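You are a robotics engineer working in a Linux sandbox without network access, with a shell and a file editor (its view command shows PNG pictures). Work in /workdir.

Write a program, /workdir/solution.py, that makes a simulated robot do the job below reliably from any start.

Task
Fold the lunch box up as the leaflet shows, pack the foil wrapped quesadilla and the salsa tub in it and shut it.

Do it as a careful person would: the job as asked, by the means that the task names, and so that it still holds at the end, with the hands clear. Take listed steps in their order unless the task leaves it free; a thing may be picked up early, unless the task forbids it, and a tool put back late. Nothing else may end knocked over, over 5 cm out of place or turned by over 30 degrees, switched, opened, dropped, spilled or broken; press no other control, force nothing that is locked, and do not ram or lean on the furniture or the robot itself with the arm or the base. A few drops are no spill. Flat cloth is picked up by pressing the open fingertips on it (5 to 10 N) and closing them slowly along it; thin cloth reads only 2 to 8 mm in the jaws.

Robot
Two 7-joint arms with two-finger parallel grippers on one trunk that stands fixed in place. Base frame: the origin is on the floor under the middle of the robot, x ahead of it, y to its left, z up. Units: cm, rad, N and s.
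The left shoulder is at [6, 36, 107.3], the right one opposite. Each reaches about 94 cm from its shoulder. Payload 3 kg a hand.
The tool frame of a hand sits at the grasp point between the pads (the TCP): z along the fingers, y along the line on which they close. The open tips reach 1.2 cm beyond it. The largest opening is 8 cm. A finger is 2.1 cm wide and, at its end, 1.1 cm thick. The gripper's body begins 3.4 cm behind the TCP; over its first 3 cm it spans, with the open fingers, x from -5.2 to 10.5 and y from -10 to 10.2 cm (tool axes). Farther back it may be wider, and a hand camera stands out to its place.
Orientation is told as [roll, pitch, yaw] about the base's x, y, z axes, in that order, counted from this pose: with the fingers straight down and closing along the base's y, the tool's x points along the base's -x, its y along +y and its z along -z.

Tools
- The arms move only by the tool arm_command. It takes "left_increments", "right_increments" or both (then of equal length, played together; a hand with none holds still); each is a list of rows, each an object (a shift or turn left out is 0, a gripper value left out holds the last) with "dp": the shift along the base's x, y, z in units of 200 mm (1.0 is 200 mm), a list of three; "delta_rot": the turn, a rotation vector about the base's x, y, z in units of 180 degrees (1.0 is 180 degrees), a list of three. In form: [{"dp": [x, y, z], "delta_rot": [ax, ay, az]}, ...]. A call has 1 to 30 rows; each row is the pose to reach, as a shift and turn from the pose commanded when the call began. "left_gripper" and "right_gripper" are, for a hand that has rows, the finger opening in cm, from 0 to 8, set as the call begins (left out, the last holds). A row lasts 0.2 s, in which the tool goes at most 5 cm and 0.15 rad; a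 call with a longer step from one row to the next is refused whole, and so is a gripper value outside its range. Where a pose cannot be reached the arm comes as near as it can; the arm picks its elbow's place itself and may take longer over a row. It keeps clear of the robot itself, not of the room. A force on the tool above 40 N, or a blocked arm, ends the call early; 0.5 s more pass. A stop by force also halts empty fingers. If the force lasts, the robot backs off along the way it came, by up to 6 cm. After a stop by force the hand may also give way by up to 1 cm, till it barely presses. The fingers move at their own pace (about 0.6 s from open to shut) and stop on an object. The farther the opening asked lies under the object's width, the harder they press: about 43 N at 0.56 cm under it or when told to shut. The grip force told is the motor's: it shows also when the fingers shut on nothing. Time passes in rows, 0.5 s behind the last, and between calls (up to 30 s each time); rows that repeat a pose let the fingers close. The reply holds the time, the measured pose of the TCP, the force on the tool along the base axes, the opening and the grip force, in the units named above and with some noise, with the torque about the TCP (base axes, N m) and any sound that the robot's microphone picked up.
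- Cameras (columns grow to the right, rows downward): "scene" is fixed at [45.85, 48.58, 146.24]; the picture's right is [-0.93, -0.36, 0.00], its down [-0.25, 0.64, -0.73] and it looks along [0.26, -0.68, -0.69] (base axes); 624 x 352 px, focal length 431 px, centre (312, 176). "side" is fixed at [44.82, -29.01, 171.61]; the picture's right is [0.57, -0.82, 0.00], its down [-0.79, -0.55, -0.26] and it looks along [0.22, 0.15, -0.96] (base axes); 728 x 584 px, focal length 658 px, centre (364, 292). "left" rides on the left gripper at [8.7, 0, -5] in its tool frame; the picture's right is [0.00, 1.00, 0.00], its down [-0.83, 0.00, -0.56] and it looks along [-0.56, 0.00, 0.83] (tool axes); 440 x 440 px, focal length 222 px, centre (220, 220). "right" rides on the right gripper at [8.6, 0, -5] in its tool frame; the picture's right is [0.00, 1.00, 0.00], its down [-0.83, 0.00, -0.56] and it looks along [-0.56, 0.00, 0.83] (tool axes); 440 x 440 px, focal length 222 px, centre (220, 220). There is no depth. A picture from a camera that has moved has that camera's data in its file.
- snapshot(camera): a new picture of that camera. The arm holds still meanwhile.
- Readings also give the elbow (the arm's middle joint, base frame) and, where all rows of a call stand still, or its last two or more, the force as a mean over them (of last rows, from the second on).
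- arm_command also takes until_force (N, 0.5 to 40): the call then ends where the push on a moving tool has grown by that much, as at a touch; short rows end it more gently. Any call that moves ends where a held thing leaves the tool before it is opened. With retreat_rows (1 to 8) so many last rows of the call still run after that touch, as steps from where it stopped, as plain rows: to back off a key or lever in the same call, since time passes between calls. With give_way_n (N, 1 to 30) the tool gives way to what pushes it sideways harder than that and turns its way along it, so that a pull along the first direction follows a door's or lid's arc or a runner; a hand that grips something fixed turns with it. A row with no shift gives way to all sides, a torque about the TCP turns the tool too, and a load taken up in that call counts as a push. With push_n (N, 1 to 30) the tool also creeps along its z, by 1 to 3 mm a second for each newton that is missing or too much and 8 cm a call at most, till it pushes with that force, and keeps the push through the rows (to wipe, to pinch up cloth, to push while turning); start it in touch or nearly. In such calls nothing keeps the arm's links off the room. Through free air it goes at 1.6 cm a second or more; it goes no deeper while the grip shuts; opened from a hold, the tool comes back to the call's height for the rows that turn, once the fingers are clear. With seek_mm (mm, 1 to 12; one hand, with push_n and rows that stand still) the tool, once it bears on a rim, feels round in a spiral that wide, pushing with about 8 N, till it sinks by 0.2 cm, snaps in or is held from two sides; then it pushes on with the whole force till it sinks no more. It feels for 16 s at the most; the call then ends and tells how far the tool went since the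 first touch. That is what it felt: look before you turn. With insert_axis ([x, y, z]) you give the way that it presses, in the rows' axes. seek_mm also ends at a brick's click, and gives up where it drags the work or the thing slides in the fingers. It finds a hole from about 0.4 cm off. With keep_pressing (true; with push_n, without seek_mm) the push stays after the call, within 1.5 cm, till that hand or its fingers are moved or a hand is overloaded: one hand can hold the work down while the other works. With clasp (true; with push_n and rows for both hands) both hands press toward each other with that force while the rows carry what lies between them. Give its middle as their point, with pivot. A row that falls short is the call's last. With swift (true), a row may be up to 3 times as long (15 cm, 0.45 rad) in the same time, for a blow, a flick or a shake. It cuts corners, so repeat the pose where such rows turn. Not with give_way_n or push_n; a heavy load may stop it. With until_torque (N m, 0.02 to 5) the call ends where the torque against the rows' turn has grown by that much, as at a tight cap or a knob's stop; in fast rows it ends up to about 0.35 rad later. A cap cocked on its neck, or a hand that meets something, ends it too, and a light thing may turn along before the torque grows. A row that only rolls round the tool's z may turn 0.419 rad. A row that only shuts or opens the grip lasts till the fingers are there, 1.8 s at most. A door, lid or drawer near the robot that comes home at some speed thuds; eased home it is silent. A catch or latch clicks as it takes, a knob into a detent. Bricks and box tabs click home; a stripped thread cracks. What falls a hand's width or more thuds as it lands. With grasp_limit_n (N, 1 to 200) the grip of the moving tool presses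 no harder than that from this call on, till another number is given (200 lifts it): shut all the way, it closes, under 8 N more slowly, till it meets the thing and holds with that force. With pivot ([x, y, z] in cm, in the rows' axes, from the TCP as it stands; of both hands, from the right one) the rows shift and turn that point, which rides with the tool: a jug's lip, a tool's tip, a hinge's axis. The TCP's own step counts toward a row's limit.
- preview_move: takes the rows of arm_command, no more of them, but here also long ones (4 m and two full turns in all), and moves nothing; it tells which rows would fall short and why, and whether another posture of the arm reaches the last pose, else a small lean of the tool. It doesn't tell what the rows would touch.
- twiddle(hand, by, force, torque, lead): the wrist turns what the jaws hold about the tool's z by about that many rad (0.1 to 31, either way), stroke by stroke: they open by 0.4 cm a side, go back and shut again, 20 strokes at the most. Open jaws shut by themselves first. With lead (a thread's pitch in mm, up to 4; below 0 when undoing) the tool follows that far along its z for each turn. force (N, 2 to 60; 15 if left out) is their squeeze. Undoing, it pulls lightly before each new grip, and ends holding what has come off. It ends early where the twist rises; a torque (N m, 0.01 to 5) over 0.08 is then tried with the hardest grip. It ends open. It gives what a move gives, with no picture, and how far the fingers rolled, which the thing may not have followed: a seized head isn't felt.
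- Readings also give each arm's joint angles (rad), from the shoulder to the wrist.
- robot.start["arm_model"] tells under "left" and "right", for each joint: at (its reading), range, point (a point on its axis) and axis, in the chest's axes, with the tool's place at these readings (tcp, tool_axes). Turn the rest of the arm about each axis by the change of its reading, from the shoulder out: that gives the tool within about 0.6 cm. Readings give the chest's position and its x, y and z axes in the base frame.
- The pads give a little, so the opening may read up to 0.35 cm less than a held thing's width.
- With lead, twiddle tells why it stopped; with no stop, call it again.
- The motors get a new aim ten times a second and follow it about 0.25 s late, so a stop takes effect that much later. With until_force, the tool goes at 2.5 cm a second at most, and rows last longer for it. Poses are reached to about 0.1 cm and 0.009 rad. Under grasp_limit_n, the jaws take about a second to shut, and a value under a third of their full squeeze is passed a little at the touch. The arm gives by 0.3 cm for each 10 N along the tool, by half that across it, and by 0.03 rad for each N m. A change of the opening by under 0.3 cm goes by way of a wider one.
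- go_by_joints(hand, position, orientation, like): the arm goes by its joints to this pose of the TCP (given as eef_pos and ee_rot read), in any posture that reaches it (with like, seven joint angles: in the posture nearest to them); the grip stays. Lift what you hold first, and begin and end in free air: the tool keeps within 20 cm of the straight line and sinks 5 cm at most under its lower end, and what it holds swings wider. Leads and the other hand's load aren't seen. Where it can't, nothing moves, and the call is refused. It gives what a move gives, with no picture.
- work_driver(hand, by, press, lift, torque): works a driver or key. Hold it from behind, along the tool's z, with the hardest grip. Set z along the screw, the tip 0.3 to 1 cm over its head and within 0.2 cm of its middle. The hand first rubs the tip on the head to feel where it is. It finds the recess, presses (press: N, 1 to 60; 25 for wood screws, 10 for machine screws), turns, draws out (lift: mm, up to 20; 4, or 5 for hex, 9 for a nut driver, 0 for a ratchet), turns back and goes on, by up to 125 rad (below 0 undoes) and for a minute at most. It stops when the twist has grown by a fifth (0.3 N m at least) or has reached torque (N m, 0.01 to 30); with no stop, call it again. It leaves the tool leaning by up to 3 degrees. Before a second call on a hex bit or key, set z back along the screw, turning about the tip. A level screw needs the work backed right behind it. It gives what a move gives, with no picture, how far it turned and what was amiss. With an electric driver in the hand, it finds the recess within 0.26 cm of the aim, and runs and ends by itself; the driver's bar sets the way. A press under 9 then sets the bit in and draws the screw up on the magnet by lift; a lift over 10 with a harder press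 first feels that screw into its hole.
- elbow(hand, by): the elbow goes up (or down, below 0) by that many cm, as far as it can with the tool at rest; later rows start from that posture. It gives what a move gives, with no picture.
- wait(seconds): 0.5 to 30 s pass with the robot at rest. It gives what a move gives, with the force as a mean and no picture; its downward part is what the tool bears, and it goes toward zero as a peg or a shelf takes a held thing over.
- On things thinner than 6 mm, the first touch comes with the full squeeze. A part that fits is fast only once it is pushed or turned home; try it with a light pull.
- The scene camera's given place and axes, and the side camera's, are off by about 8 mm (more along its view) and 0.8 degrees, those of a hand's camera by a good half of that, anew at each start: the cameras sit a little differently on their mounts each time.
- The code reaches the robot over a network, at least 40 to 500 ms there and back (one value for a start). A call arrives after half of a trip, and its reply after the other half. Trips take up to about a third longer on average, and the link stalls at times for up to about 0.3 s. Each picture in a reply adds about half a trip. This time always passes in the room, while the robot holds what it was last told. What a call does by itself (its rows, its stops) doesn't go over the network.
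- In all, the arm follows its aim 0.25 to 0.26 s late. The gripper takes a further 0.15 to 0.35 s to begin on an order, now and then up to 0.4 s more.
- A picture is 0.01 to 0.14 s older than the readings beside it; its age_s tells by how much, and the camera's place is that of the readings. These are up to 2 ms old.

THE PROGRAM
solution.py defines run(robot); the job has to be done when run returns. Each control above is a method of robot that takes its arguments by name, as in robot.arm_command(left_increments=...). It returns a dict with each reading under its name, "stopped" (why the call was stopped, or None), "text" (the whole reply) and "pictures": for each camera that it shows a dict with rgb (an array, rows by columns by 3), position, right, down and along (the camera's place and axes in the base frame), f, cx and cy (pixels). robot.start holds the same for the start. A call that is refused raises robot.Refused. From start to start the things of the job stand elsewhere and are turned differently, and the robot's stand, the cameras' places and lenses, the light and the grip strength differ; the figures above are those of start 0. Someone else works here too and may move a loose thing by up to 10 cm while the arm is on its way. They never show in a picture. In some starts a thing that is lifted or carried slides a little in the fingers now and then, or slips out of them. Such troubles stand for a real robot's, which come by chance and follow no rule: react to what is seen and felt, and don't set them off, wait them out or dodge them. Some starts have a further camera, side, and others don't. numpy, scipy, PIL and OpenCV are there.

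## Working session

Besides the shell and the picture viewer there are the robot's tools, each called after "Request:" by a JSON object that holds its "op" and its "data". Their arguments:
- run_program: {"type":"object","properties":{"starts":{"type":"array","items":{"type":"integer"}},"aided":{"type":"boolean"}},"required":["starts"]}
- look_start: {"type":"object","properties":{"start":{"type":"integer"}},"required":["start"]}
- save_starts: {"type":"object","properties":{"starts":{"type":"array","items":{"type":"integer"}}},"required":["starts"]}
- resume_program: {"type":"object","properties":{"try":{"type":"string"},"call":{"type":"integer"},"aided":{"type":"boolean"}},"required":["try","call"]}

Start 0 reads:
time_s: 0.0
left_eef_pos: [48.26, 4.96, 103.42]
left_ee_rot: [0.0, 0.0, 0.0]
left_contact_force: [-0.1, -0.1, 0.0]
left_wrist_torque: [0.04, -0.01, 0.02]
left_finger_gap: 8.0
left_grasp_force: 0.0
left_joint angles: [0.564, -0.028, 0.07, 2.203, 0.002, 0.967, 0.632]
left_elbow: [11.78, 31.67, 139.18]
right_eef_pos: [36.65, -31.77, 104.66]
right_ee_rot: [0.0, 0.0, 0.0]
right_contact_force: [-0.3, -0.1, 0.5]
right_wrist_torque: [-0.03, -0.01, -0.02]
right_finger_gap: 8.03
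right_grasp_force: 0.1
right_joint angles: [0.045, -0.759, 0.089, 2.812, 0.068, 1.089, 0.077]
right_elbow: [-9.61, -36.08, 135.7]
chest position: [-0.0, 0.01, 107.29]
chest axes: [[1.0, 0.0004, 0.0], [-0.0004, 1.0, 0.0], [0.0, 0.0, 1.0]]
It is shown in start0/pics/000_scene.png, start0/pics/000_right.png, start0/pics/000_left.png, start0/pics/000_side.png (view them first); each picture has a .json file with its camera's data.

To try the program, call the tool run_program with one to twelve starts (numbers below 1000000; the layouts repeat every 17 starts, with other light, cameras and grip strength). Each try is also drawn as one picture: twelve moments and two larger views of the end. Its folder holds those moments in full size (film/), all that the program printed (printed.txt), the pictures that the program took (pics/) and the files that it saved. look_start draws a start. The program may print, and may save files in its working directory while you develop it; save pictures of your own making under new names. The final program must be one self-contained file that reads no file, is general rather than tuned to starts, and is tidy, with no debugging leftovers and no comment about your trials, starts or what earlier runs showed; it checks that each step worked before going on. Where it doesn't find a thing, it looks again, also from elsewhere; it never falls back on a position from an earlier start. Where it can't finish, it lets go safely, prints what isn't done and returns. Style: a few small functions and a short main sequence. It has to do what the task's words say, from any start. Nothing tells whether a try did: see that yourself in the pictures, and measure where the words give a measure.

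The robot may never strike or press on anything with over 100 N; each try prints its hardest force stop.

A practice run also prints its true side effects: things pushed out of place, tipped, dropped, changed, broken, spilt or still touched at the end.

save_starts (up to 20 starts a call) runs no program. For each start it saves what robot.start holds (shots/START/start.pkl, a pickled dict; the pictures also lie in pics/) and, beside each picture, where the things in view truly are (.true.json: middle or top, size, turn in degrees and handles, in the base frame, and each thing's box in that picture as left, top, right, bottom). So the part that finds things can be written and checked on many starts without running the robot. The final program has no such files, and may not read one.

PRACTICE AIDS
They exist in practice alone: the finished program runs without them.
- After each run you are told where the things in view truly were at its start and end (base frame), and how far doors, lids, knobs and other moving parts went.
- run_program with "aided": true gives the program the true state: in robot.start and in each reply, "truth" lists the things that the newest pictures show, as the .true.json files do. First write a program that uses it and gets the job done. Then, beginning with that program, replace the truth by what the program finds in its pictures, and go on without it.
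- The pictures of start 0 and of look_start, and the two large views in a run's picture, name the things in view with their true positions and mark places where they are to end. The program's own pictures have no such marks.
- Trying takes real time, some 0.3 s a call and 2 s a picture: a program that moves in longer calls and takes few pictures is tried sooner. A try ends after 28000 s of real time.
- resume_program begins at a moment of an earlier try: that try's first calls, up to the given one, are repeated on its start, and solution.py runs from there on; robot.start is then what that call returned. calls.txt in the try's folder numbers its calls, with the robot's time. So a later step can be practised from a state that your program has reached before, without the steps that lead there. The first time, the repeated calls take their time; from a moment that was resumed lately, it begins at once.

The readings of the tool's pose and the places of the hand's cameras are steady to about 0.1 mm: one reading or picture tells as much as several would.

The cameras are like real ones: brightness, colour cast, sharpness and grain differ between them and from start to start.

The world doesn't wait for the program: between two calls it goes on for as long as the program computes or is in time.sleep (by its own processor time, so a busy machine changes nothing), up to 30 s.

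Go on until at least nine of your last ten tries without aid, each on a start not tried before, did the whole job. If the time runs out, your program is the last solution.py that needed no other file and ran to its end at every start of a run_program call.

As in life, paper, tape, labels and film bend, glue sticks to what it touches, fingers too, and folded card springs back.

```bash
cd /workdir; ls -laR . | head -50; cat start0/pics/*.json; nproc; free -g; python3 -V
```

```text
.:
total 16
drwxr-xr-x  4 agent agent 4096 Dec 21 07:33 .
drwxr-xr-x 22 root  root  4096 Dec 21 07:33 ..
drwxr-xr-x  2 agent agent 4096 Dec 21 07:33 pics
drwxr-xr-x  3 agent agent 4096 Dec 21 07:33 start0

./pics:
total 8
drwxr-xr-x 2 agent agent 4096 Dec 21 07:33 .
drwxr-xr-x 4 agent agent 4096 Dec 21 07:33 ..

./start0:
total 12
drwxr-xr-x 3 agent agent 4096 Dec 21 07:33 .
drwxr-xr-x 4 agent agent 4096 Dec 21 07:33 ..
drwxr-xr-x 2 agent agent 4096 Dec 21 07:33 pics

./start0/pics:
total 1524
drwxr-xr-x 2 agent agent   4096 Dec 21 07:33 .
drwxr-xr-x 3 agent agent   4096 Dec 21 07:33 ..
-rw-r--r-- 1 agent agent    189 Jan  1  1970 000_left.json
-rw-r--r-- 1 agent agent 276597 Jan  1  1970 000_left.png
-rw-r--r-- 1 agent agent    191 Jan  1  1970 000_right.json
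-rw-r--r-- 1 agent agent 277920 Jan  1  1970 000_right.png
-rw-r--r-- 1 agent agent    196 Jan  1  1970 000_scene.json
-rw-r--r-- 1 agent agent 332621 Jan  1  1970 000_scene.png
-rw-r--r-- 1 agent agent    195 Jan  1  1970 000_side.json
-rw-r--r-- 1 agent agent 639014 Jan  1  1970 000_side.png
{"position": [39.5, 4.9, 108.5], "right": [-0.0019, 1.0, -0.0002], "down": [0.8273, 0.0017, 0.5618], "along": [0.5618, 0.001, -0.8273], "f": 222.3, "cx": 220.0, "cy": 220.0, "age_s": 0.032}{"position": [28.0, -31.82, 109.75], "right": [-0.0023, 1.0, 0.0001], "down": [0.827, 0.0018, 0.5622], "along": [0.5622, 0.0014, -0.827], "f": 222.3, "cx": 220.0, "cy": 220.0, "age_s": 0.035}{"position": [45.85, 48.58, 146.24], "right": [-0.9329, -0.3601, 0.0], "down": [-0.248, 0.6425, -0.7251], "along": [0.2611, -0.6765, -0.6887], "f": 431.1, "cx": 312.0, "cy": 176.0, "age_s": 0.035}{"position": [44.82, -29.01, 171.61], "right": [0.5701, -0.8216, 0.0], "down": [-0.7926, -0.55, -0.2633], "along": [0.2164, 0.1501, -0.9647], "f": 658.5, "cx": 364.0, "cy": 292.0, "age_s": 0.026}2
               total        used        free      shared  buff/cache   available
Mem:               3           0           3           0           0           3
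Swap:              0           0           0
Python 3.13.15
```

View /workdir/start0/pics/000_scene.png

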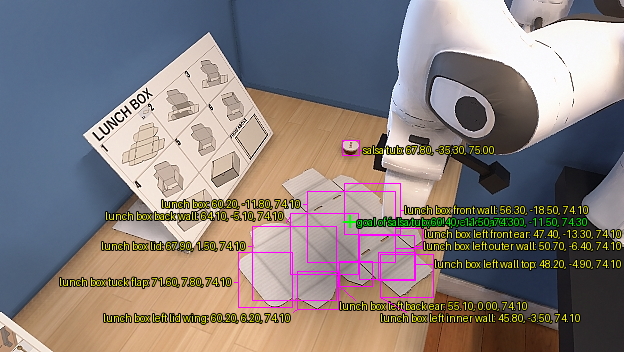

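View /workdir/start0/pics/000_right.png

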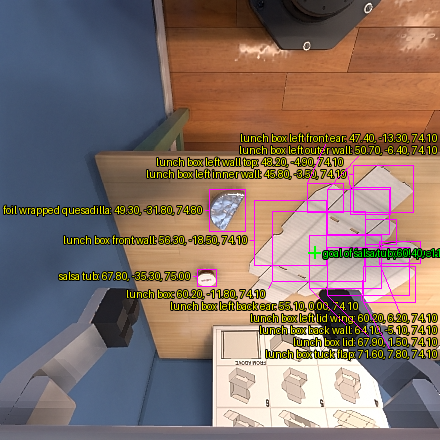

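View /workdir/start0/pics/000_left.png

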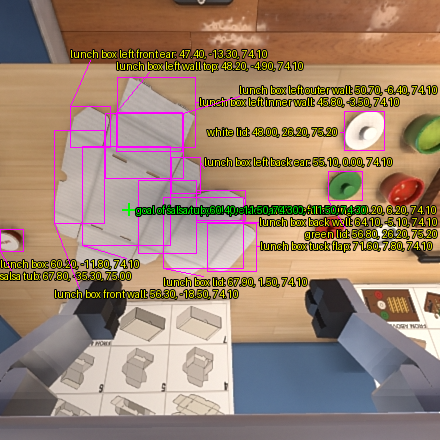

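View /workdir/start0/pics/000_side.png

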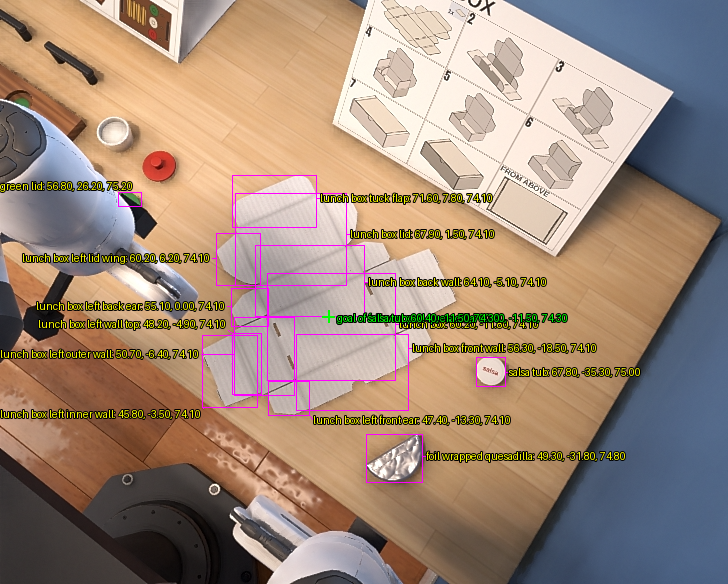

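Request:
{"op": "save_starts", "data": {"starts": [0,1,2,3,4,5,6,7,8,9,10,11,12,13,14,15,16]}}

```text
shots/0: start.pkl, pics/000_scene.true.json, pics/000_right.true.json, pics/000_left.true.json, pics/000_side.true.json
shots/1: start.pkl, pics/000_scene.true.json, pics/000_right.true.json, pics/000_left.true.json, pics/000_side.true.json
shots/2: start.pkl, pics/000_scene.true.json, pics/000_right.true.json, pics/000_left.true.json, pics/000_side.true.json
shots/3: start.pkl, pics/000_scene.true.json, pics/000_right.true.json, pics/000_left.true.json, pics/000_side.true.json
shots/4: start.pkl, pics/000_scene.true.json, pics/000_right.true.json, pics/000_left.true.json, pics/000_side.true.json
shots/5: start.pkl, pics/000_scene.true.json, pics/000_right.true.json, pics/000_left.true.json, pics/000_side.true.json
shots/6: start.pkl, pics/000_scene.true.json, pics/000_right.true.json, pics/000_left.true.json, pics/000_side.true.json
shots/7: start.pkl, pics/000_scene.true.json, pics/000_right.true.json, pics/000_left.true.json, pics/000_side.true.json
shots/8: start.pkl, pics/000_scene.true.json, pics/000_right.true.json, pics/000_left.true.json, pics/000_side.true.json
shots/9: start.pkl, pics/000_scene.true.json, pics/000_right.true.json, pics/000_left.true.json, pics/000_side.true.json
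shots/10: start.pkl, pics/000_scene.true.json, pics/000_right.true.json, pics/000_left.true.json, pics/000_side.true.json
shots/11: start.pkl, pics/000_scene.true.json, pics/000_right.true.json, pics/000_left.true.json, pics/000_side.true.json
shots/12: start.pkl, pics/000_scene.true.json, pics/000_right.true.json, pics/000_left.true.json, pics/000_side.true.json
shots/13: start.pkl, pics/000_scene.true.json, pics/000_right.true.json, pics/000_left.true.json, pics/000_side.true.json
shots/14: start.pkl, pics/000_scene.true.json, pics/000_right.true.json, pics/000_left.true.json, pics/000_side.true.json
shots/15: start.pkl, pics/000_scene.true.json, pics/000_right.true.json, pics/000_left.true.json, pics/000_side.true.json
shots/16: start.pkl, pics/000_scene.true.json, pics/000_right.true.json, pics/000_left.true.json, pics/000_side.true.json
```

```bash
cd /workdir; ls shots/0 shots/0/pics; python3 -c "
import pickle,json
s=pickle.load(open('shots/0/start.pkl','rb'))
for k,v in s.items():
    if k=='pictures':
        for c,p in v.items(): print(c,{a:(b if a!='rgb' else b.shape) for a,b in p.items()})
    else: print(k,':',v)
"; cat shots/0/pics/000_side.true.json
```

```text
shots/0:
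pics
start.pkl

shots/0/pics:
000_left.json
000_left.png
000_left.true.json
000_right.json
000_right.png
000_right.true.json
000_scene.json
000_scene.png
000_scene.true.json
000_side.json
000_side.png
000_side.true.json
stopped : None
text : time_s: 0.0
left_eef_pos: [48.26, 4.96, 103.42]
left_ee_rot: [0.0, 0.0, 0.0]
left_contact_force: [-0.1, -0.1, 0.0]
left_wrist_torque: [0.04, -0.01, 0.02]
left_finger_gap: 8.0
left_grasp_force: 0.0
left_joint angles: [0.564, -0.028, 0.07, 2.203, 0.002, 0.967, 0.632]
left_elbow: [11.78, 31.67, 139.18]
right_eef_pos: [36.65, -31.77, 104.66]
right_ee_rot: [0.0, 0.0, 0.0]
right_contact_force: [-0.3, -0.1, 0.5]
right_wrist_torque: [-0.03, -0.01, -0.02]
right_finger_gap: 8.03
right_grasp_force: 0.1
right_joint angles: [0.045, -0.759, 0.089, 2.812, 0.068, 1.089, 0.077]
right_elbow: [-9.61, -36.08, 135.7]
chest position: [-0.0, 0.01, 107.29]
chest axes: [[1.0, 0.0004, 0.0], [-0.0004, 1.0, 0.0], [0.0, 0.0, 1.0]]
time_s : 0.0
left_eef_pos : [48.26, 4.96, 103.42]
left_ee_rot : [0.0, 0.0, 0.0]
left_contact_force : [-0.1, -0.1, 0.0]
left_wrist_torque : [0.04, -0.01, 0.02]
left_finger_gap : 8.0
left_grasp_force : 0.0
left_joint angles : [0.564, -0.028, 0.07, 2.203, 0.002, 0.967, 0.632]
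left_elbow : [11.78, 31.67, 139.18]
right_eef_pos : [36.65, -31.77, 104.66]
right_ee_rot : [0.0, 0.0, 0.0]
right_contact_force : [-0.3, -0.1, 0.5]
right_wrist_torque : [-0.03, -0.01, -0.02]
right_finger_gap : 8.03
right_grasp_force : 0.1
right_joint angles : [0.045, -0.759, 0.089, 2.812, 0.068, 1.089, 0.077]
right_elbow : [-9.61, -36.08, 135.7]
chest position : [-0.0, 0.01, 107.29]
chest axes : [[1.0, 0.0004, 0.0], [-0.0004, 1.0, 0.0], [0.0, 0.0, 1.0]]
scene {'position': array([ 45.85,  48.58, 146.24]), 'right': array([-0.9329, -0.3601,  0.    ]), 'down': array([-0.248 ,  0.6425, -0.7251]), 'along': array([ 0.2611, -0.6765, -0.6887]), 'f': 431.1, 'cx': 312.0, 'cy': 176.0, 'age_s': 0.035, 'rgb': (352, 624, 3)}
right {'position': array([ 28.  , -31.82, 109.75]), 'right': array([-2.3e-03,  1.0e+00,  1.0e-04]), 'down': array([0.827 , 0.0018, 0.5622]), 'along': array([ 0.5622,  0.0014, -0.827 ]), 'f': 222.3, 'cx': 220.0, 'cy': 220.0, 'age_s': 0.035, 'rgb': (440, 440, 3)}
left {'position': array([ 39.5,   4.9, 108.5]), 'right': array([-1.9e-03,  1.0e+00, -2.0e-04]), 'down': array([0.8273, 0.0017, 0.5618]), 'along': array([ 0.5618,  0.001 , -0.8273]), 'f': 222.3, 'cx': 220.0, 'cy': 220.0, 'age_s': 0.032, 'rgb': (440, 440, 3)}
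side {'position': array([ 44.82, -29.01, 171.61]), 'right': array([ 0.5701, -0.8216,  0.    ]), 'down': array([-0.7926, -0.55  , -0.2633]), 'along': array([ 0.2164,  0.1501, -0.9647]), 'f': 658.5, 'cx': 364.0, 'cy': 292.0, 'age_s': 0.026, 'rgb': (584, 728, 3)}
arm_model : {'left': {'at': [0.56409, -0.02827, 0.06964, 2.20208, 0.00244, 0.96779, 0.63268], 'range': [[-2.86234, 2.86234], [-1.72788, 1.72788], [-2.86234, 2.86234], [0.10472, 3.03687], [-2.86234, 2.86234], [-0.57596, 3.12414], [-3.64774, 2.07694]], 'point': [[6.0, 36.0, 0.0], [6.0, 36.0, 0.0], [5.25, 36.48, 31.59], [11.89, 31.59, 31.82], [41.17, 10.12, 16.83], [41.17, 10.12, 16.83], [48.26, 4.92, 6.13]], 'axis': [[0.0, 0.0, -1.0], [0.5346, 0.8451, 0.0], [0.0239, -0.0151, -0.9996], [0.5921, 0.8059, 0.002], [-0.6644, 0.4867, 0.5672], [0.591, 0.8067, -0.0001], [0.0001, 0.0001, 1.0]], 'slides': [False, False, False, False, False, False, False], 'tcp': [48.26, 4.92, -3.87], 'tool_axes': [[-1.0, -0.0004, 0.0001], [-0.0004, 1.0, -0.0001], [-0.0001, -0.0001, -1.0]]}, 'right': {'at': [0.04555, -0.75992, 0.08814, 2.81173, 0.06877, 1.08874, 0.07714], 'range': [[-2.86234, 2.86234], [-1.72788, 1.72788], [-2.86234, 2.86234], [0.10472, 3.03687], [-2.86234, 2.86234], [-0.57596, 3.12414], [-3.64774, 2.07694]], 'point': [[6.0, -36.0, 0.0], [6.0, -36.0, 0.0], [-15.75, -36.99, 22.91], [-9.83, -35.99, 28.57], [27.86, -32.49, 18.06], [27.86, -32.49, 18.06], [36.63, -31.81, 7.36]], 'axis': [[0.0, 0.0, 1.0], [-0.0455, 0.999, 0.0], [-0.6881, -0.0313, 0.7249], [-0.1091, 0.9922, -0.0607], [0.8834, 0.0688, -0.4635], [-0.0775, 0.997, 0.0001], [0.0001, 0.0002, -1.0]], 'slides': [False, False, False, False, False, False, False], 'tcp': [36.63, -31.81, -2.64], 'tool_axes': [[-1.0, -0.0005, -0.0001], [-0.0005, 1.0, 0.0002], [0.0001, 0.0002, -1.0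]]}}
{"time_s": 0.0, "things": [{"name": "lunch box", "centre": [60.2, -11.8, 74.1], "size": [16.6, 10.5, 0.3], "yaw": -30.0, "tilt": 0, "foot_top_z": [74.0, 74.3], "box": [267, 273, 395, 380]}, {"name": "foil wrapped quesadilla", "centre": [49.3, -31.8, 74.8], "size": [8.8, 4.7, 1.7], "yaw": 155.0, "tilt": 0, "foot_top_z": [74.0, 75.7], "box": [366, 434, 422, 482]}, {"name": "lunch box inside", "top": [60.4, -11.5, 74.3], "size": [12.2, 7.8], "yaw": -30.0}, {"name": "salsa tub", "centre": [67.8, -35.3, 75.0], "size": [4.2, 4.2, 2.0], "yaw": -77.0, "tilt": 0, "foot_top_z": [74.0, 76.0], "box": [476, 357, 505, 386]}, {"name": "lunch box left back ear", "centre": [55.1, 0.0, 74.1], "handles": [[53.4, 0.5, 74.1]], "moves": "turns", "axis": [0.5, 0.86, 0.0], "pivot": [57.2, -1.0, 74.1], "now": 0.0, "shut_open": [90.0, 0.0], "box": [231, 288, 268, 326]}, {"name": "lunch box left inner wall", "centre": [45.8, -3.5, 74.1], "handles": [[44.3, -2.6, 74.1]], "moves": "turns", "axis": [0.5, 0.86, 0.0], "pivot": [48.0, -4.7, 74.1], "now": 0.0, "shut_open": [90.0, 0.0], "box": [202, 335, 257, 407]}, {"name": "lunch box left wall top", "centre": [48.2, -4.9, 74.1], "moves": "turns", "axis": [0.5, 0.86, 0.0], "pivot": [48.6, -5.1, 74.1], "now": 0.0, "shut_open": [90.0, 0.0], "box": [232, 333, 261, 394]}, {"name": "lunch box left outer wall", "centre": [50.7, -6.4, 74.1], "moves": "turns", "axis": [0.5, 0.86, 0.0], "pivot": [53.0, -7.6, 74.1], "now": -0.0, "shut_open": [90.0, 0.0], "box": [234, 317, 294, 395]}, {"name": "lunch box left lid wing", "centre": [60.2, 6.2, 74.1], "handles": [[59.4, 7.9, 74.1]], "moves": "turns", "axis": [0.5, 0.86, 0.0], "pivot": [61.6, 5.0, 74.1], "now": 0.0, "shut_open": [90.0, 0.0], "box": [216, 233, 260, 285]}, {"name": "lunch box left front ear", "centre":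 [47.4, -13.3, 74.1], "handles": [[46.1, -12.1, 74.1]], "moves": "turns", "axis": [0.5, 0.86, 0.0], "pivot": [49.3, -14.6, 74.1], "now": -0.0, "shut_open": [90.0, 0.0], "box": [268, 381, 309, 415]}, {"name": "lunch box back wall", "centre": [64.1, -5.1, 74.1], "moves": "turns", "axis": [0.86, -0.5, 0.0], "pivot": [62.8, -7.3, 74.1], "now": -0.0, "shut_open": [90.0, 0.0], "box": [255, 245, 364, 316]}, {"name": "lunch box lid", "centre": [67.9, 1.5, 74.1], "moves": "turns", "axis": [0.86, -0.5, 0.0], "pivot": [65.4, -2.9, 74.1], "now": -0.0, "shut_open": [90.0, 0.0], "box": [235, 193, 346, 285]}, {"name": "white lid", "centre": [48.0, 26.2, 75.2], "size": [5.4, 5.4, 2.5], "yaw": 90.0, "tilt": 0, "foot_top_z": [74.0, 76.5]}, {"name": "green lid", "centre": [56.8, 26.2, 75.2], "size": [5.4, 5.4, 2.5], "yaw": 90.0, "tilt": 0, "foot_top_z": [74.0, 76.5], "box": [118, 192, 141, 206]}, {"name": "lunch box tuck flap", "centre": [71.6, 7.8, 74.1], "handles": [[72.3, 9.0, 74.1]], "moves": "turns", "axis": [0.86, -0.5, 0.0], "pivot": [70.5, 5.9, 74.1], "now": -0.0, "shut_open": [90.0, 0.0], "box": [232, 175, 316, 227]}, {"name": "lunch box front wall", "centre": [56.3, -18.5, 74.1], "moves": "turns", "axis": [-0.86, 0.5, 0.0], "pivot": [57.5, -16.4, 74.1], "now": 0.0, "shut_open": [90.0, 0.0], "box": [296, 334, 408, 410]}]}
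```

```bash
cd /workdir; python3 -c "
import pickle,json,glob
for i in range(17):
    s=pickle.load(open(f'shots/{i}/start.pkl','rb'))
    print('---',i,list(s['pictures']),s['left_eef_pos'],s['right_eef_pos'],s['chest position'], s['left_ee_rot'], s['arm_model']['left']['point'][0])
    d={}
    for f in glob.glob(f'shots/{i}/pics/*.true.json'):
        for t in json.load(open(f))['things']: d[t['name']]=t
    for n,t in d.items():
        if n.startswith('lunch box ') and 'inside' not in n: continue
        print('   ',n,t.get('centre',t.get('top')),t.get('size'),t.get('yaw'))
    print('   ',[n[10:] for n in d if n.startswith('lunch box ')])
"
python3 -c "
from PIL import Image
import pickle
s=pickle.load(open('/workdir/shots/0/start.pkl','rb'))
im=Image.fromarray(s['pictures']['side']['rgb'])
im.crop((320,0,690,270)).resize((1480,1080),Image.LANCZOS).save('/tmp/a.png')
im.crop((190,160,470,430)).resize((1120,1080),Image.LANCZOS).save('/tmp/b.png')
"
```

```text
--- 0 ['scene', 'right', 'left', 'side'] [48.26, 4.96, 103.42] [36.65, -31.77, 104.66] [-0.0, 0.01, 107.29] [0.0, 0.0, 0.0] [6.0, 36.0, 0.0]
    lunch box [60.2, -11.8, 74.1] [16.6, 10.5, 0.3] -30.0
    foil wrapped quesadilla [49.3, -31.8, 74.8] [8.8, 4.7, 1.7] 155.0
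    lunch box inside [60.4, -11.5, 74.3] [12.2, 7.8] -30.0
    salsa tub [67.8, -35.3, 75.0] [4.2, 4.2, 2.0] -77.0
    white lid [48.0, 26.2, 75.2] [5.4, 5.4, 2.5] 90.0
    green lid [56.8, 26.2, 75.2] [5.4, 5.4, 2.5] 90.0
    ['inside', 'left back ear', 'left inner wall', 'left wall top', 'left outer wall', 'left lid wing', 'left front ear', 'back wall', 'lid', 'tuck flap', 'front wall']
--- 1 ['scene', 'right', 'left', 'side'] [48.52, -0.58, 102.45] [44.81, -42.93, 101.43] [0.0, -0.0, 107.29] [0.0, 0.0, 0.0] [6.0, 36.0, 0.0]
    lunch box [59.1, -9.8, 74.1] [16.6, 10.5, 0.3] -133.0
    foil wrapped quesadilla [65.5, -37.3, 74.8] [8.8, 4.7, 1.7] 148.0
    lunch box inside [59.4, -10.1, 74.3] [12.2, 7.8] -133.0
    salsa tub [50.9, -36.2, 75.0] [4.2, 4.2, 2.0] 120.0
    ['inside', 'front wall', 'right front ear', 'left front ear', 'right outer wall', 'left outer wall', 'right wall top', 'right inner wall', 'left wall top', 'back wall', 'left inner wall', 'right back ear', 'right lid wing']
--- 2 ['scene', 'right', 'left', 'side'] [55.98, 2.1, 98.07] [37.18, -41.84, 100.6] [0.0, 0.0, 107.3] [0.0, 0.0, 0.0] [6.0, 36.0, 0.0]
    lunch box [47.2, -6.7, 74.1] [16.6, 10.5, 0.3] -146.0
    foil wrapped quesadilla [38.5, -27.4, 74.8] [8.8, 4.7, 1.7] -10.0
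    lunch box inside [47.4, -7.0, 74.3] [12.2, 7.8] -146.0
    salsa tub [52.3, -42.9, 75.0] [4.2, 4.2, 2.0] 6.0
    ['inside', 'left outer wall', 'left wall top', 'left inner wall', 'left front ear', 'left back ear', 'front wall', 'back wall', 'left lid wing', 'lid', 'right front ear', 'right outer wall', 'right lid wing']
--- 3 ['scene', 'right', 'left', 'side'] [53.19, 0.66, 100.73] [39.36, -43.19, 101.72] [-0.02, -0.01, 107.3] [0.0, 0.0, 0.0] [6.0, 36.0, 0.0]
    lunch box [56.2, -9.9, 74.1] [16.6, 10.5, 0.3] -32.0
    foil wrapped quesadilla [47.5, -27.1, 74.8] [8.8, 4.7, 1.7] -76.0
    lunch box inside [56.4, -9.5, 74.3] [12.2, 7.8] -32.0
    salsa tub [55.1, -38.1, 75.0] [4.2, 4.2, 2.0] 59.0
    ['inside', 'left back ear', 'left outer wall', 'back wall', 'left lid wing', 'left wall top', 'left inner wall', 'lid', 'left front ear', 'front wall', 'tuck flap', 'right back ear', 'right lid wing']
--- 4 ['scene', 'right', 'left', 'side'] [61.53, 0.32, 106.48] [51.84, -40.7, 97.71] [0.0, -0.01, 107.3] [0.0, 0.0, 0.0] [6.0, 36.0, 0.0]
    lunch box [53.4, -12.3, 74.1] [16.6, 10.5, 0.3] -100.0
    foil wrapped quesadilla [69.6, -37.6, 74.8] [8.8, 4.7, 1.7] 62.0
    lunch box inside [53.8, -12.3, 74.3] [12.2, 7.8] -100.0
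    salsa tub [60.9, -30.7, 75.0] [4.2, 4.2, 2.0] -96.0
    ['inside', 'right inner wall', 'right wall top', 'right outer wall', 'right back ear', 'right front ear', 'left back ear', 'right lid wing', 'left wall top', 'left inner wall', 'left outer wall', 'left lid wing', 'left front ear']
--- 5 ['scene', 'right', 'left', 'side'] [40.61, 6.15, 106.38] [41.05, -35.63, 106.92] [0.0, -0.01, 107.32] [0.0, 0.0, 0.0] [6.0, 36.0, 0.0]
    lunch box [50.2, -5.8, 74.1] [16.6, 10.5, 0.3] -100.0
    foil wrapped quesadilla [52.9, -38.5, 74.8] [8.8, 4.7, 1.7] -56.0
    lunch box inside [50.6, -5.8, 74.3] [12.2, 7.8] -100.0
    salsa tub [71.7, -26.1, 75.0] [4.2, 4.2, 2.0] -157.0
    white lid [48.0, 21.2, 75.2] [5.4, 5.4, 2.5] 90.0
    green lid [56.8, 21.2, 75.2] [5.4, 5.4, 2.5] 90.0
    ['inside', 'left front ear', 'front wall', 'left outer wall', 'left wall top', 'left inner wall', 'right inner wall', 'right wall top', 'left back ear', 'right front ear', 'right outer wall']
--- 6 ['scene', 'right', 'left', 'side'] [40.72, 5.35, 107.58] [54.39, -34.79, 106.89] [0.0, 0.0, 107.32] [0.0, 0.0, 0.0] [6.0, 36.0, 0.0]
    lunch box [42.9, -1.3, 74.1] [16.6, 10.5, 0.3] -84.0
    foil wrapped quesadilla [42.5, -31.4, 74.8] [8.8, 4.7, 1.7] 116.0
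    lunch box inside [43.3, -1.3, 74.3] [12.2, 7.8] -84.0
    salsa tub [51.9, -25.3, 75.0] [4.2, 4.2, 2.0] -7.0
    ['inside', 'left outer wall', 'left wall top', 'left front ear', 'front wall', 'left back ear', 'left inner wall', 'back wall', 'left lid wing', 'right outer wall', 'lid', 'right front ear', 'right inner wall']
--- 7 ['scene', 'right', 'left', 'side'] [48.05, -6.79, 99.61] [37.74, -42.66, 108.15] [-0.01, -0.0, 107.3] [0.0, 0.0, 0.002] [6.0, 36.0, 0.0]
    lunch box [38.1, -20.1, 74.1] [16.6, 10.5, 0.3] -79.0
    foil wrapped quesadilla [51.6, -40.3, 74.8] [8.8, 4.7, 1.7] -141.0
    lunch box inside [38.5, -20.0, 74.3] [12.2, 7.8] -79.0
    salsa tub [36.2, -51.5, 75.0] [4.2, 4.2, 2.0] -162.0
    ['inside', 'left lid wing', 'left back ear', 'lid', 'back wall', 'left outer wall', 'left wall top', 'left inner wall', 'tuck flap', 'leaflet', 'left front ear', 'right lid wing', 'right back ear']
--- 8 ['scene', 'right', 'left', 'side'] [48.27, -4.91, 103.77] [32.38, -45.66, 105.45] [0.01, -0.0, 107.29] [0.0, 0.0, 0.0] [6.0, 36.0, 0.0]
    lunch box [50.5, -14.7, 74.1] [16.6, 10.5, 0.3] -134.0
    foil wrapped quesadilla [42.0, -39.7, 74.8] [8.8, 4.7, 1.7] 109.0
    lunch box inside [50.8, -15.0, 74.3] [12.2, 7.8] -134.0
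    salsa tub [47.0, -58.0, 75.0] [4.2, 4.2, 2.0] -121.0
    green lid [46.8, 16.2, 75.2] [5.4, 5.4, 2.5] 90.0
    red lid [55.6, 16.2, 75.2] [5.4, 5.4, 2.5] 90.0
    ['inside', 'left front ear', 'front wall', 'left outer wall', 'left wall top', 'left inner wall', 'right front ear', 'left back ear', 'back wall', 'right outer wall', 'right wall top']
--- 9 ['scene', 'right', 'left', 'side'] [61.04, 1.48, 107.29] [39.84, -39.32, 98.58] [0.0, -0.01, 107.31] [0.0, 0.0, 0.0] [6.0, 36.0, 0.0]
    lunch box [46.2, -4.6, 74.1] [16.6, 10.5, 0.3] 165.0
    foil wrapped quesadilla [49.2, -40.2, 74.8] [8.8, 4.7, 1.7] -174.0
    lunch box inside [46.1, -5.0, 74.3] [12.2, 7.8] 165.0
    salsa tub [39.8, -37.4, 75.0] [4.2, 4.2, 2.0] 174.0
    ['inside', 'tuck flap', 'lid', 'left lid wing', 'left front ear', 'leaflet', 'right lid wing', 'left wall top', 'left outer wall', 'left inner wall', 'front wall', 'back wall', 'left back ear']
--- 10 ['scene', 'right', 'left', 'side'] [48.07, -6.51, 100.16] [39.6, -42.94, 105.76] [-0.02, -0.01, 107.29] [0.0, 0.0, 0.0] [6.0, 36.0, 0.0]
    lunch box [53.8, -22.2, 74.1] [16.6, 10.5, 0.3] -13.0
    foil wrapped quesadilla [48.8, -44.0, 74.8] [8.8, 4.7, 1.7] -19.0
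    lunch box inside [53.9, -21.9, 74.3] [12.2, 7.8] -13.0
    salsa tub [38.9, -34.1, 75.0] [4.2, 4.2, 2.0] 96.0
    ['inside', 'left lid wing', 'left back ear', 'lid', 'back wall', 'tuck flap', 'left outer wall', 'left wall top', 'left inner wall', 'right lid wing', 'right back ear', 'left front ear', 'front wall']
--- 11 ['scene', 'right', 'left', 'side'] [66.95, 0.43, 99.75] [41.9, -49.03, 108.25] [0.01, 0.01, 107.3] [0.0, 0.0, 0.0] [6.0, 36.0, 0.0]
    lunch box [54.4, -9.3, 74.1] [16.6, 10.5, 0.3] -123.0
    foil wrapped quesadilla [51.4, -39.3, 74.8] [8.8, 4.7, 1.7] -102.0
    lunch box inside [54.8, -9.5, 74.3] [12.2, 7.8] -123.0
    salsa tub [49.0, -55.0, 75.0] [4.2, 4.2, 2.0] -123.0
    red lid [65.6, 16.2, 75.2] [5.4, 5.4, 2.5] 90.0
    green lid [56.8, 16.2, 75.2] [5.4, 5.4, 2.5] 90.0
    sour cream cup [65.6, 24.8, 75.7] [5.2, 5.2, 3.4] 90.0
    ['inside', 'left wall top', 'left inner wall', 'left back ear', 'left outer wall', 'left lid wing', 'left front ear', 'back wall', 'lid', 'front wall']
--- 12 ['scene', 'right', 'left', 'side'] [69.03, 11.23, 107.04] [43.59, -31.04, 99.49] [-0.01, 0.0, 107.29] [0.0, 0.0, 0.0] [6.0, 36.0, 0.0]
    lunch box [48.9, -0.8, 74.1] [16.6, 10.5, 0.3] -123.0
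    foil wrapped quesadilla [49.1, -41.9, 74.8] [8.8, 4.7, 1.7] 27.0
    lunch box inside [49.2, -1.0, 74.3] [12.2, 7.8] -123.0
    salsa tub [51.5, -23.0, 75.0] [4.2, 4.2, 2.0] -61.0
    ['inside', 'right inner wall', 'leaflet', 'right back ear', 'right wall top', 'right lid wing', 'right outer wall', 'left back ear', 'left inner wall', 'left wall top', 'left lid wing', 'left outer wall', 'right front ear']
--- 13 ['scene', 'right', 'left', 'side'] [65.17, -2.36, 102.16] [42.38, -49.73, 102.27] [0.01, 0.0, 107.29] [0.0, 0.0, 0.0] [6.0, 36.0, 0.0]
    lunch box [65.9, -20.0, 74.1] [16.6, 10.5, 0.3] 32.0
    foil wrapped quesadilla [51.9, -44.6, 74.8] [8.8, 4.7, 1.7] -39.0
    lunch box inside [65.7, -19.6, 74.3] [12.2, 7.8] 32.0
    salsa tub [60.6, -43.4, 75.0] [4.2, 4.2, 2.0] -2.0
    red lid [65.6, 16.2, 75.2] [5.4, 5.4, 2.5] 90.0
    green lid [56.8, 16.2, 75.2] [5.4, 5.4, 2.5] 90.0
    ['inside', 'right lid wing', 'right back ear', 'lid', 'tuck flap', 'back wall', 'right outer wall', 'right wall top', 'right inner wall', 'left lid wing', 'left back ear']
--- 14 ['scene', 'right', 'left', 'side'] [40.76, 4.86, 106.45] [44.84, -39.64, 102.44] [0.02, -0.0, 107.31] [0.0, 0.0, 0.0] [6.0, 36.0, 0.0]
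    lunch box [46.8, -7.0, 74.1] [16.6, 10.5, 0.3] -74.0
    foil wrapped quesadilla [40.9, -37.6, 74.8] [8.8, 4.7, 1.7] -6.0
    lunch box inside [47.2, -6.9, 74.3] [12.2, 7.8] -74.0
    salsa tub [51.3, -33.1, 75.0] [4.2, 4.2, 2.0] -116.0
    green lid [41.8, 21.2, 75.2] [5.4, 5.4, 2.5] 90.0
    ['inside', 'left wall top', 'left outer wall', 'left inner wall', 'left front ear', 'right inner wall', 'left back ear', 'right wall top', 'right front ear', 'front wall', 'right outer wall', 'back wall']
--- 15 ['scene', 'right', 'left', 'side'] [48.19, -5.58, 104.17] [37.21, -48.31, 108.26] [-0.0, 0.01, 107.29] [0.0, 0.0, 0.0] [6.0, 36.0, 0.0]
    lunch box [61.4, -16.3, 74.1] [16.6, 10.5, 0.3] 15.0
    foil wrapped quesadilla [46.3, -39.7, 74.8] [8.8, 4.7, 1.7] 166.0
    lunch box inside [61.3, -15.9, 74.3] [12.2, 7.8] 15.0
    salsa tub [57.3, -42.5, 75.0] [4.2, 4.2, 2.0] 18.0
    white lid [48.0, 16.2, 75.2] [5.4, 5.4, 2.5] 90.0
    ['inside', 'left lid wing', 'left back ear', 'lid', 'back wall', 'tuck flap', 'left outer wall', 'left wall top', 'left inner wall', 'right lid wing', 'right back ear', 'left front ear']
--- 16 ['scene', 'right', 'left', 'side'] [64.85, 2.01, 105.84] [43.25, -47.64, 107.75] [0.02, -0.0, 107.31] [0.0, 0.0, 0.002] [6.0, 36.0, 0.0]
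    lunch box [43.2, -2.8, 74.1] [16.6, 10.5, 0.3] -134.0
    foil wrapped quesadilla [43.6, -36.3, 74.8] [8.8, 4.7, 1.7] 92.0
    lunch box inside [43.5, -3.1, 74.3] [12.2, 7.8] -134.0
    salsa tub [51.1, -50.4, 75.0] [4.2, 4.2, 2.0] -33.0
    red lid [50.6, 21.2, 75.2] [5.4, 5.4, 2.5] 90.0
    ['inside', 'leaflet', 'left back ear', 'left lid wing', 'left inner wall', 'left wall top', 'left outer wall', 'lid', 'back wall', 'tuck flap', 'left front ear', 'front wall']
```

View /tmp/a.png

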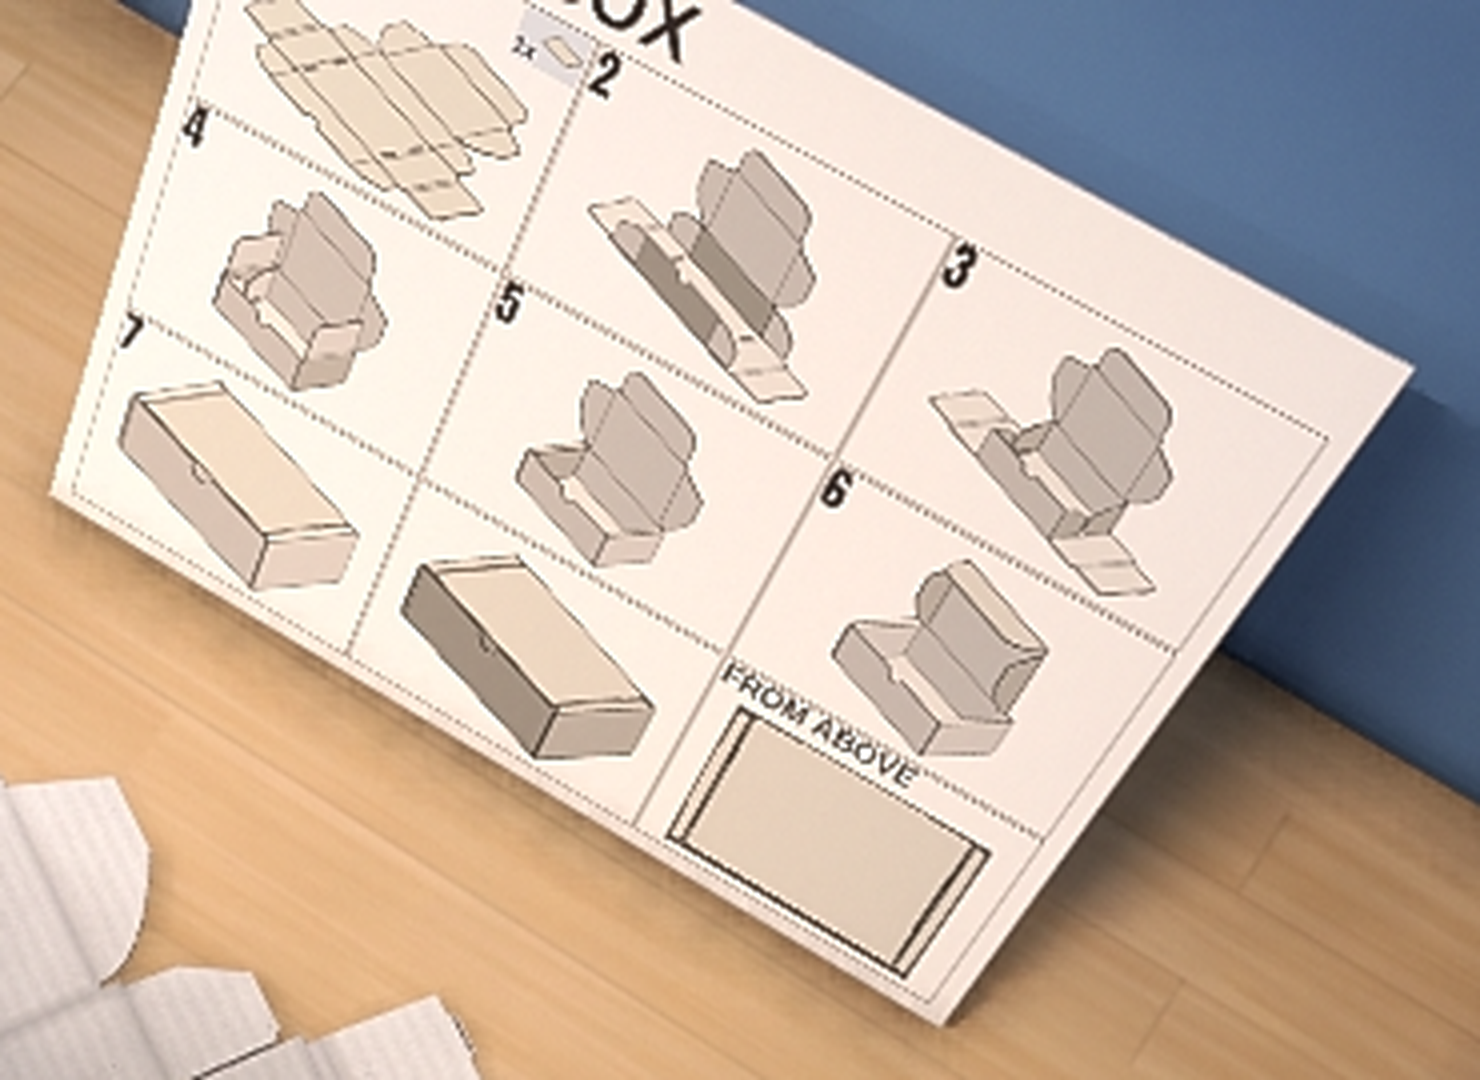

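View /tmp/b.png

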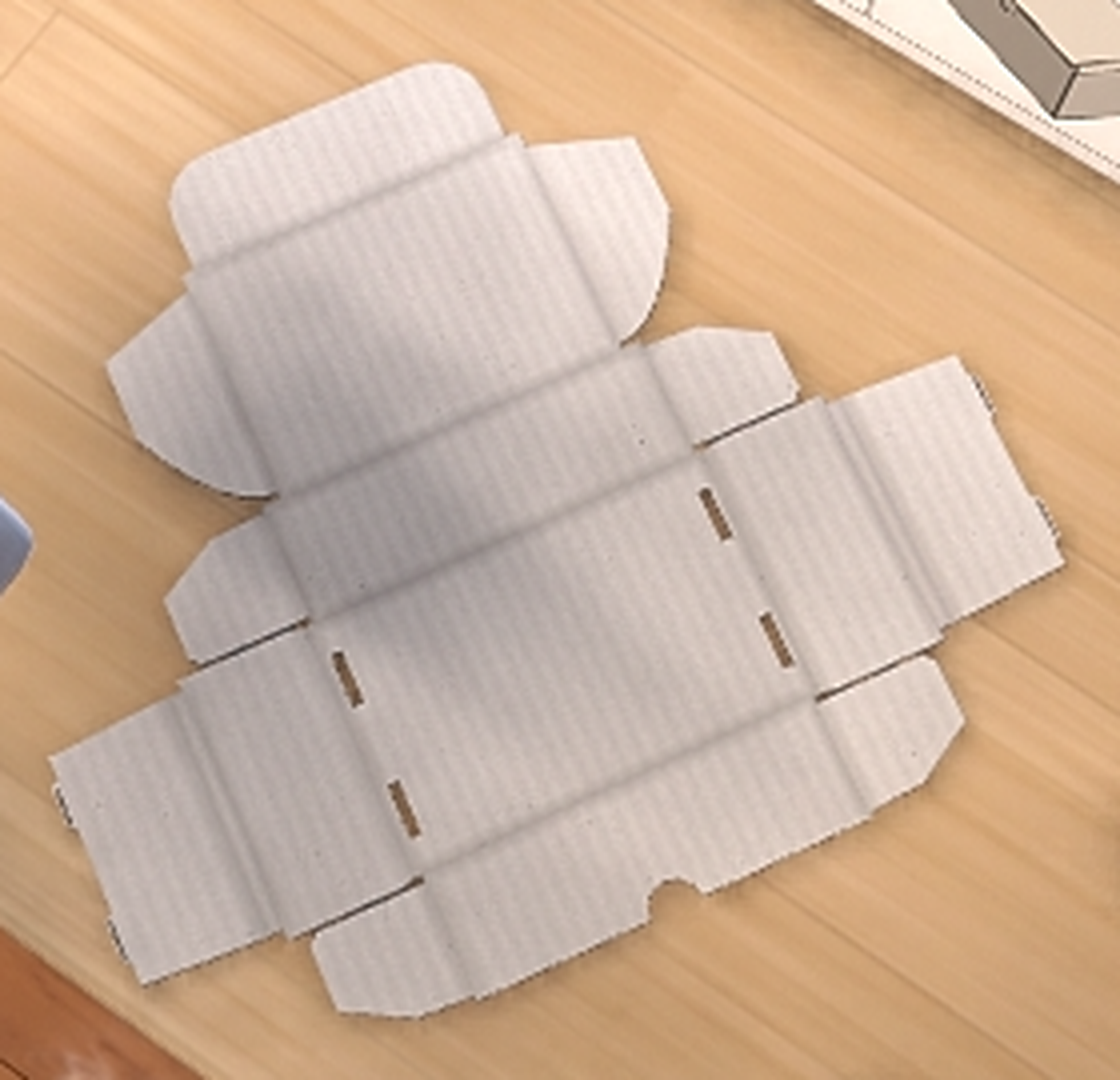

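```bash
cd /workdir; mkdir -p dev; cat > dev/common.py <<'E'
import pickle,json,glob,numpy as np,cv2
from PIL import Image
def load(i): return pickle.load(open(f'/workdir/shots/{i}/start.pkl','rb'))
def truth(i):
    d={}
    for f in glob.glob(f'/workdir/shots/{i}/pics/*.true.json'):
        for t in json.load(open(f))['things']: d[t['name']]=t
    return d
def proj(p,P):
    d=np.asarray(P,float)-p['position']
    z=d@p['along']
    return np.stack([p['cx']+p['f']*(d@p['right'])/z,p['cy']+p['f']*(d@p['down'])/z],-1)
def ortho(p,x0,x1,y0,y1,s,z=74.0):
    # image: up = +x, left = +y
    xs=np.arange(x1,x0,-1/s); ys=np.arange(y1,y0,-1/s)
    X,Y=np.meshgrid(xs,ys,indexing='ij')
    uv=proj(p,np.stack([X,Y,np.full_like(X,z)],-1)).astype(np.float32)
    return cv2.remap(p['rgb'],uv[...,0]-.5,uv[...,1]-.5,cv2.INTER_LINEAR)
E
python3 -c "
import sys; sys.path.insert(0,'dev')
from common import *
for part,rng in enumerate([range(0,9),range(9,17)]):
    ims=[]
    for i in rng:
        s=load(i); im=ortho(s['pictures']['side'],15,100,-65,35,6).copy()
        cv2.putText(im,str(i),(5,25),0,1,(255,0,0),2)
        for x in range(20,100,10): cv2.putText(im,str(x),(570,(100-x)*6),0,.45,(255,255,0),1)
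        for y in range(-60,35,10): cv2.putText(im,str(y),((35-y)*6-8,505),0,.45,(255,255,0),1)
        ims.append(im)
    while len(ims)<9: ims.append(ims[0]*0)
    Image.fromarray(np.vstack([np.hstack(ims[k:k+3]) for k in (0,3,6)])).save(f'/tmp/l{part}.png')
"
```

```text
(no output)
```

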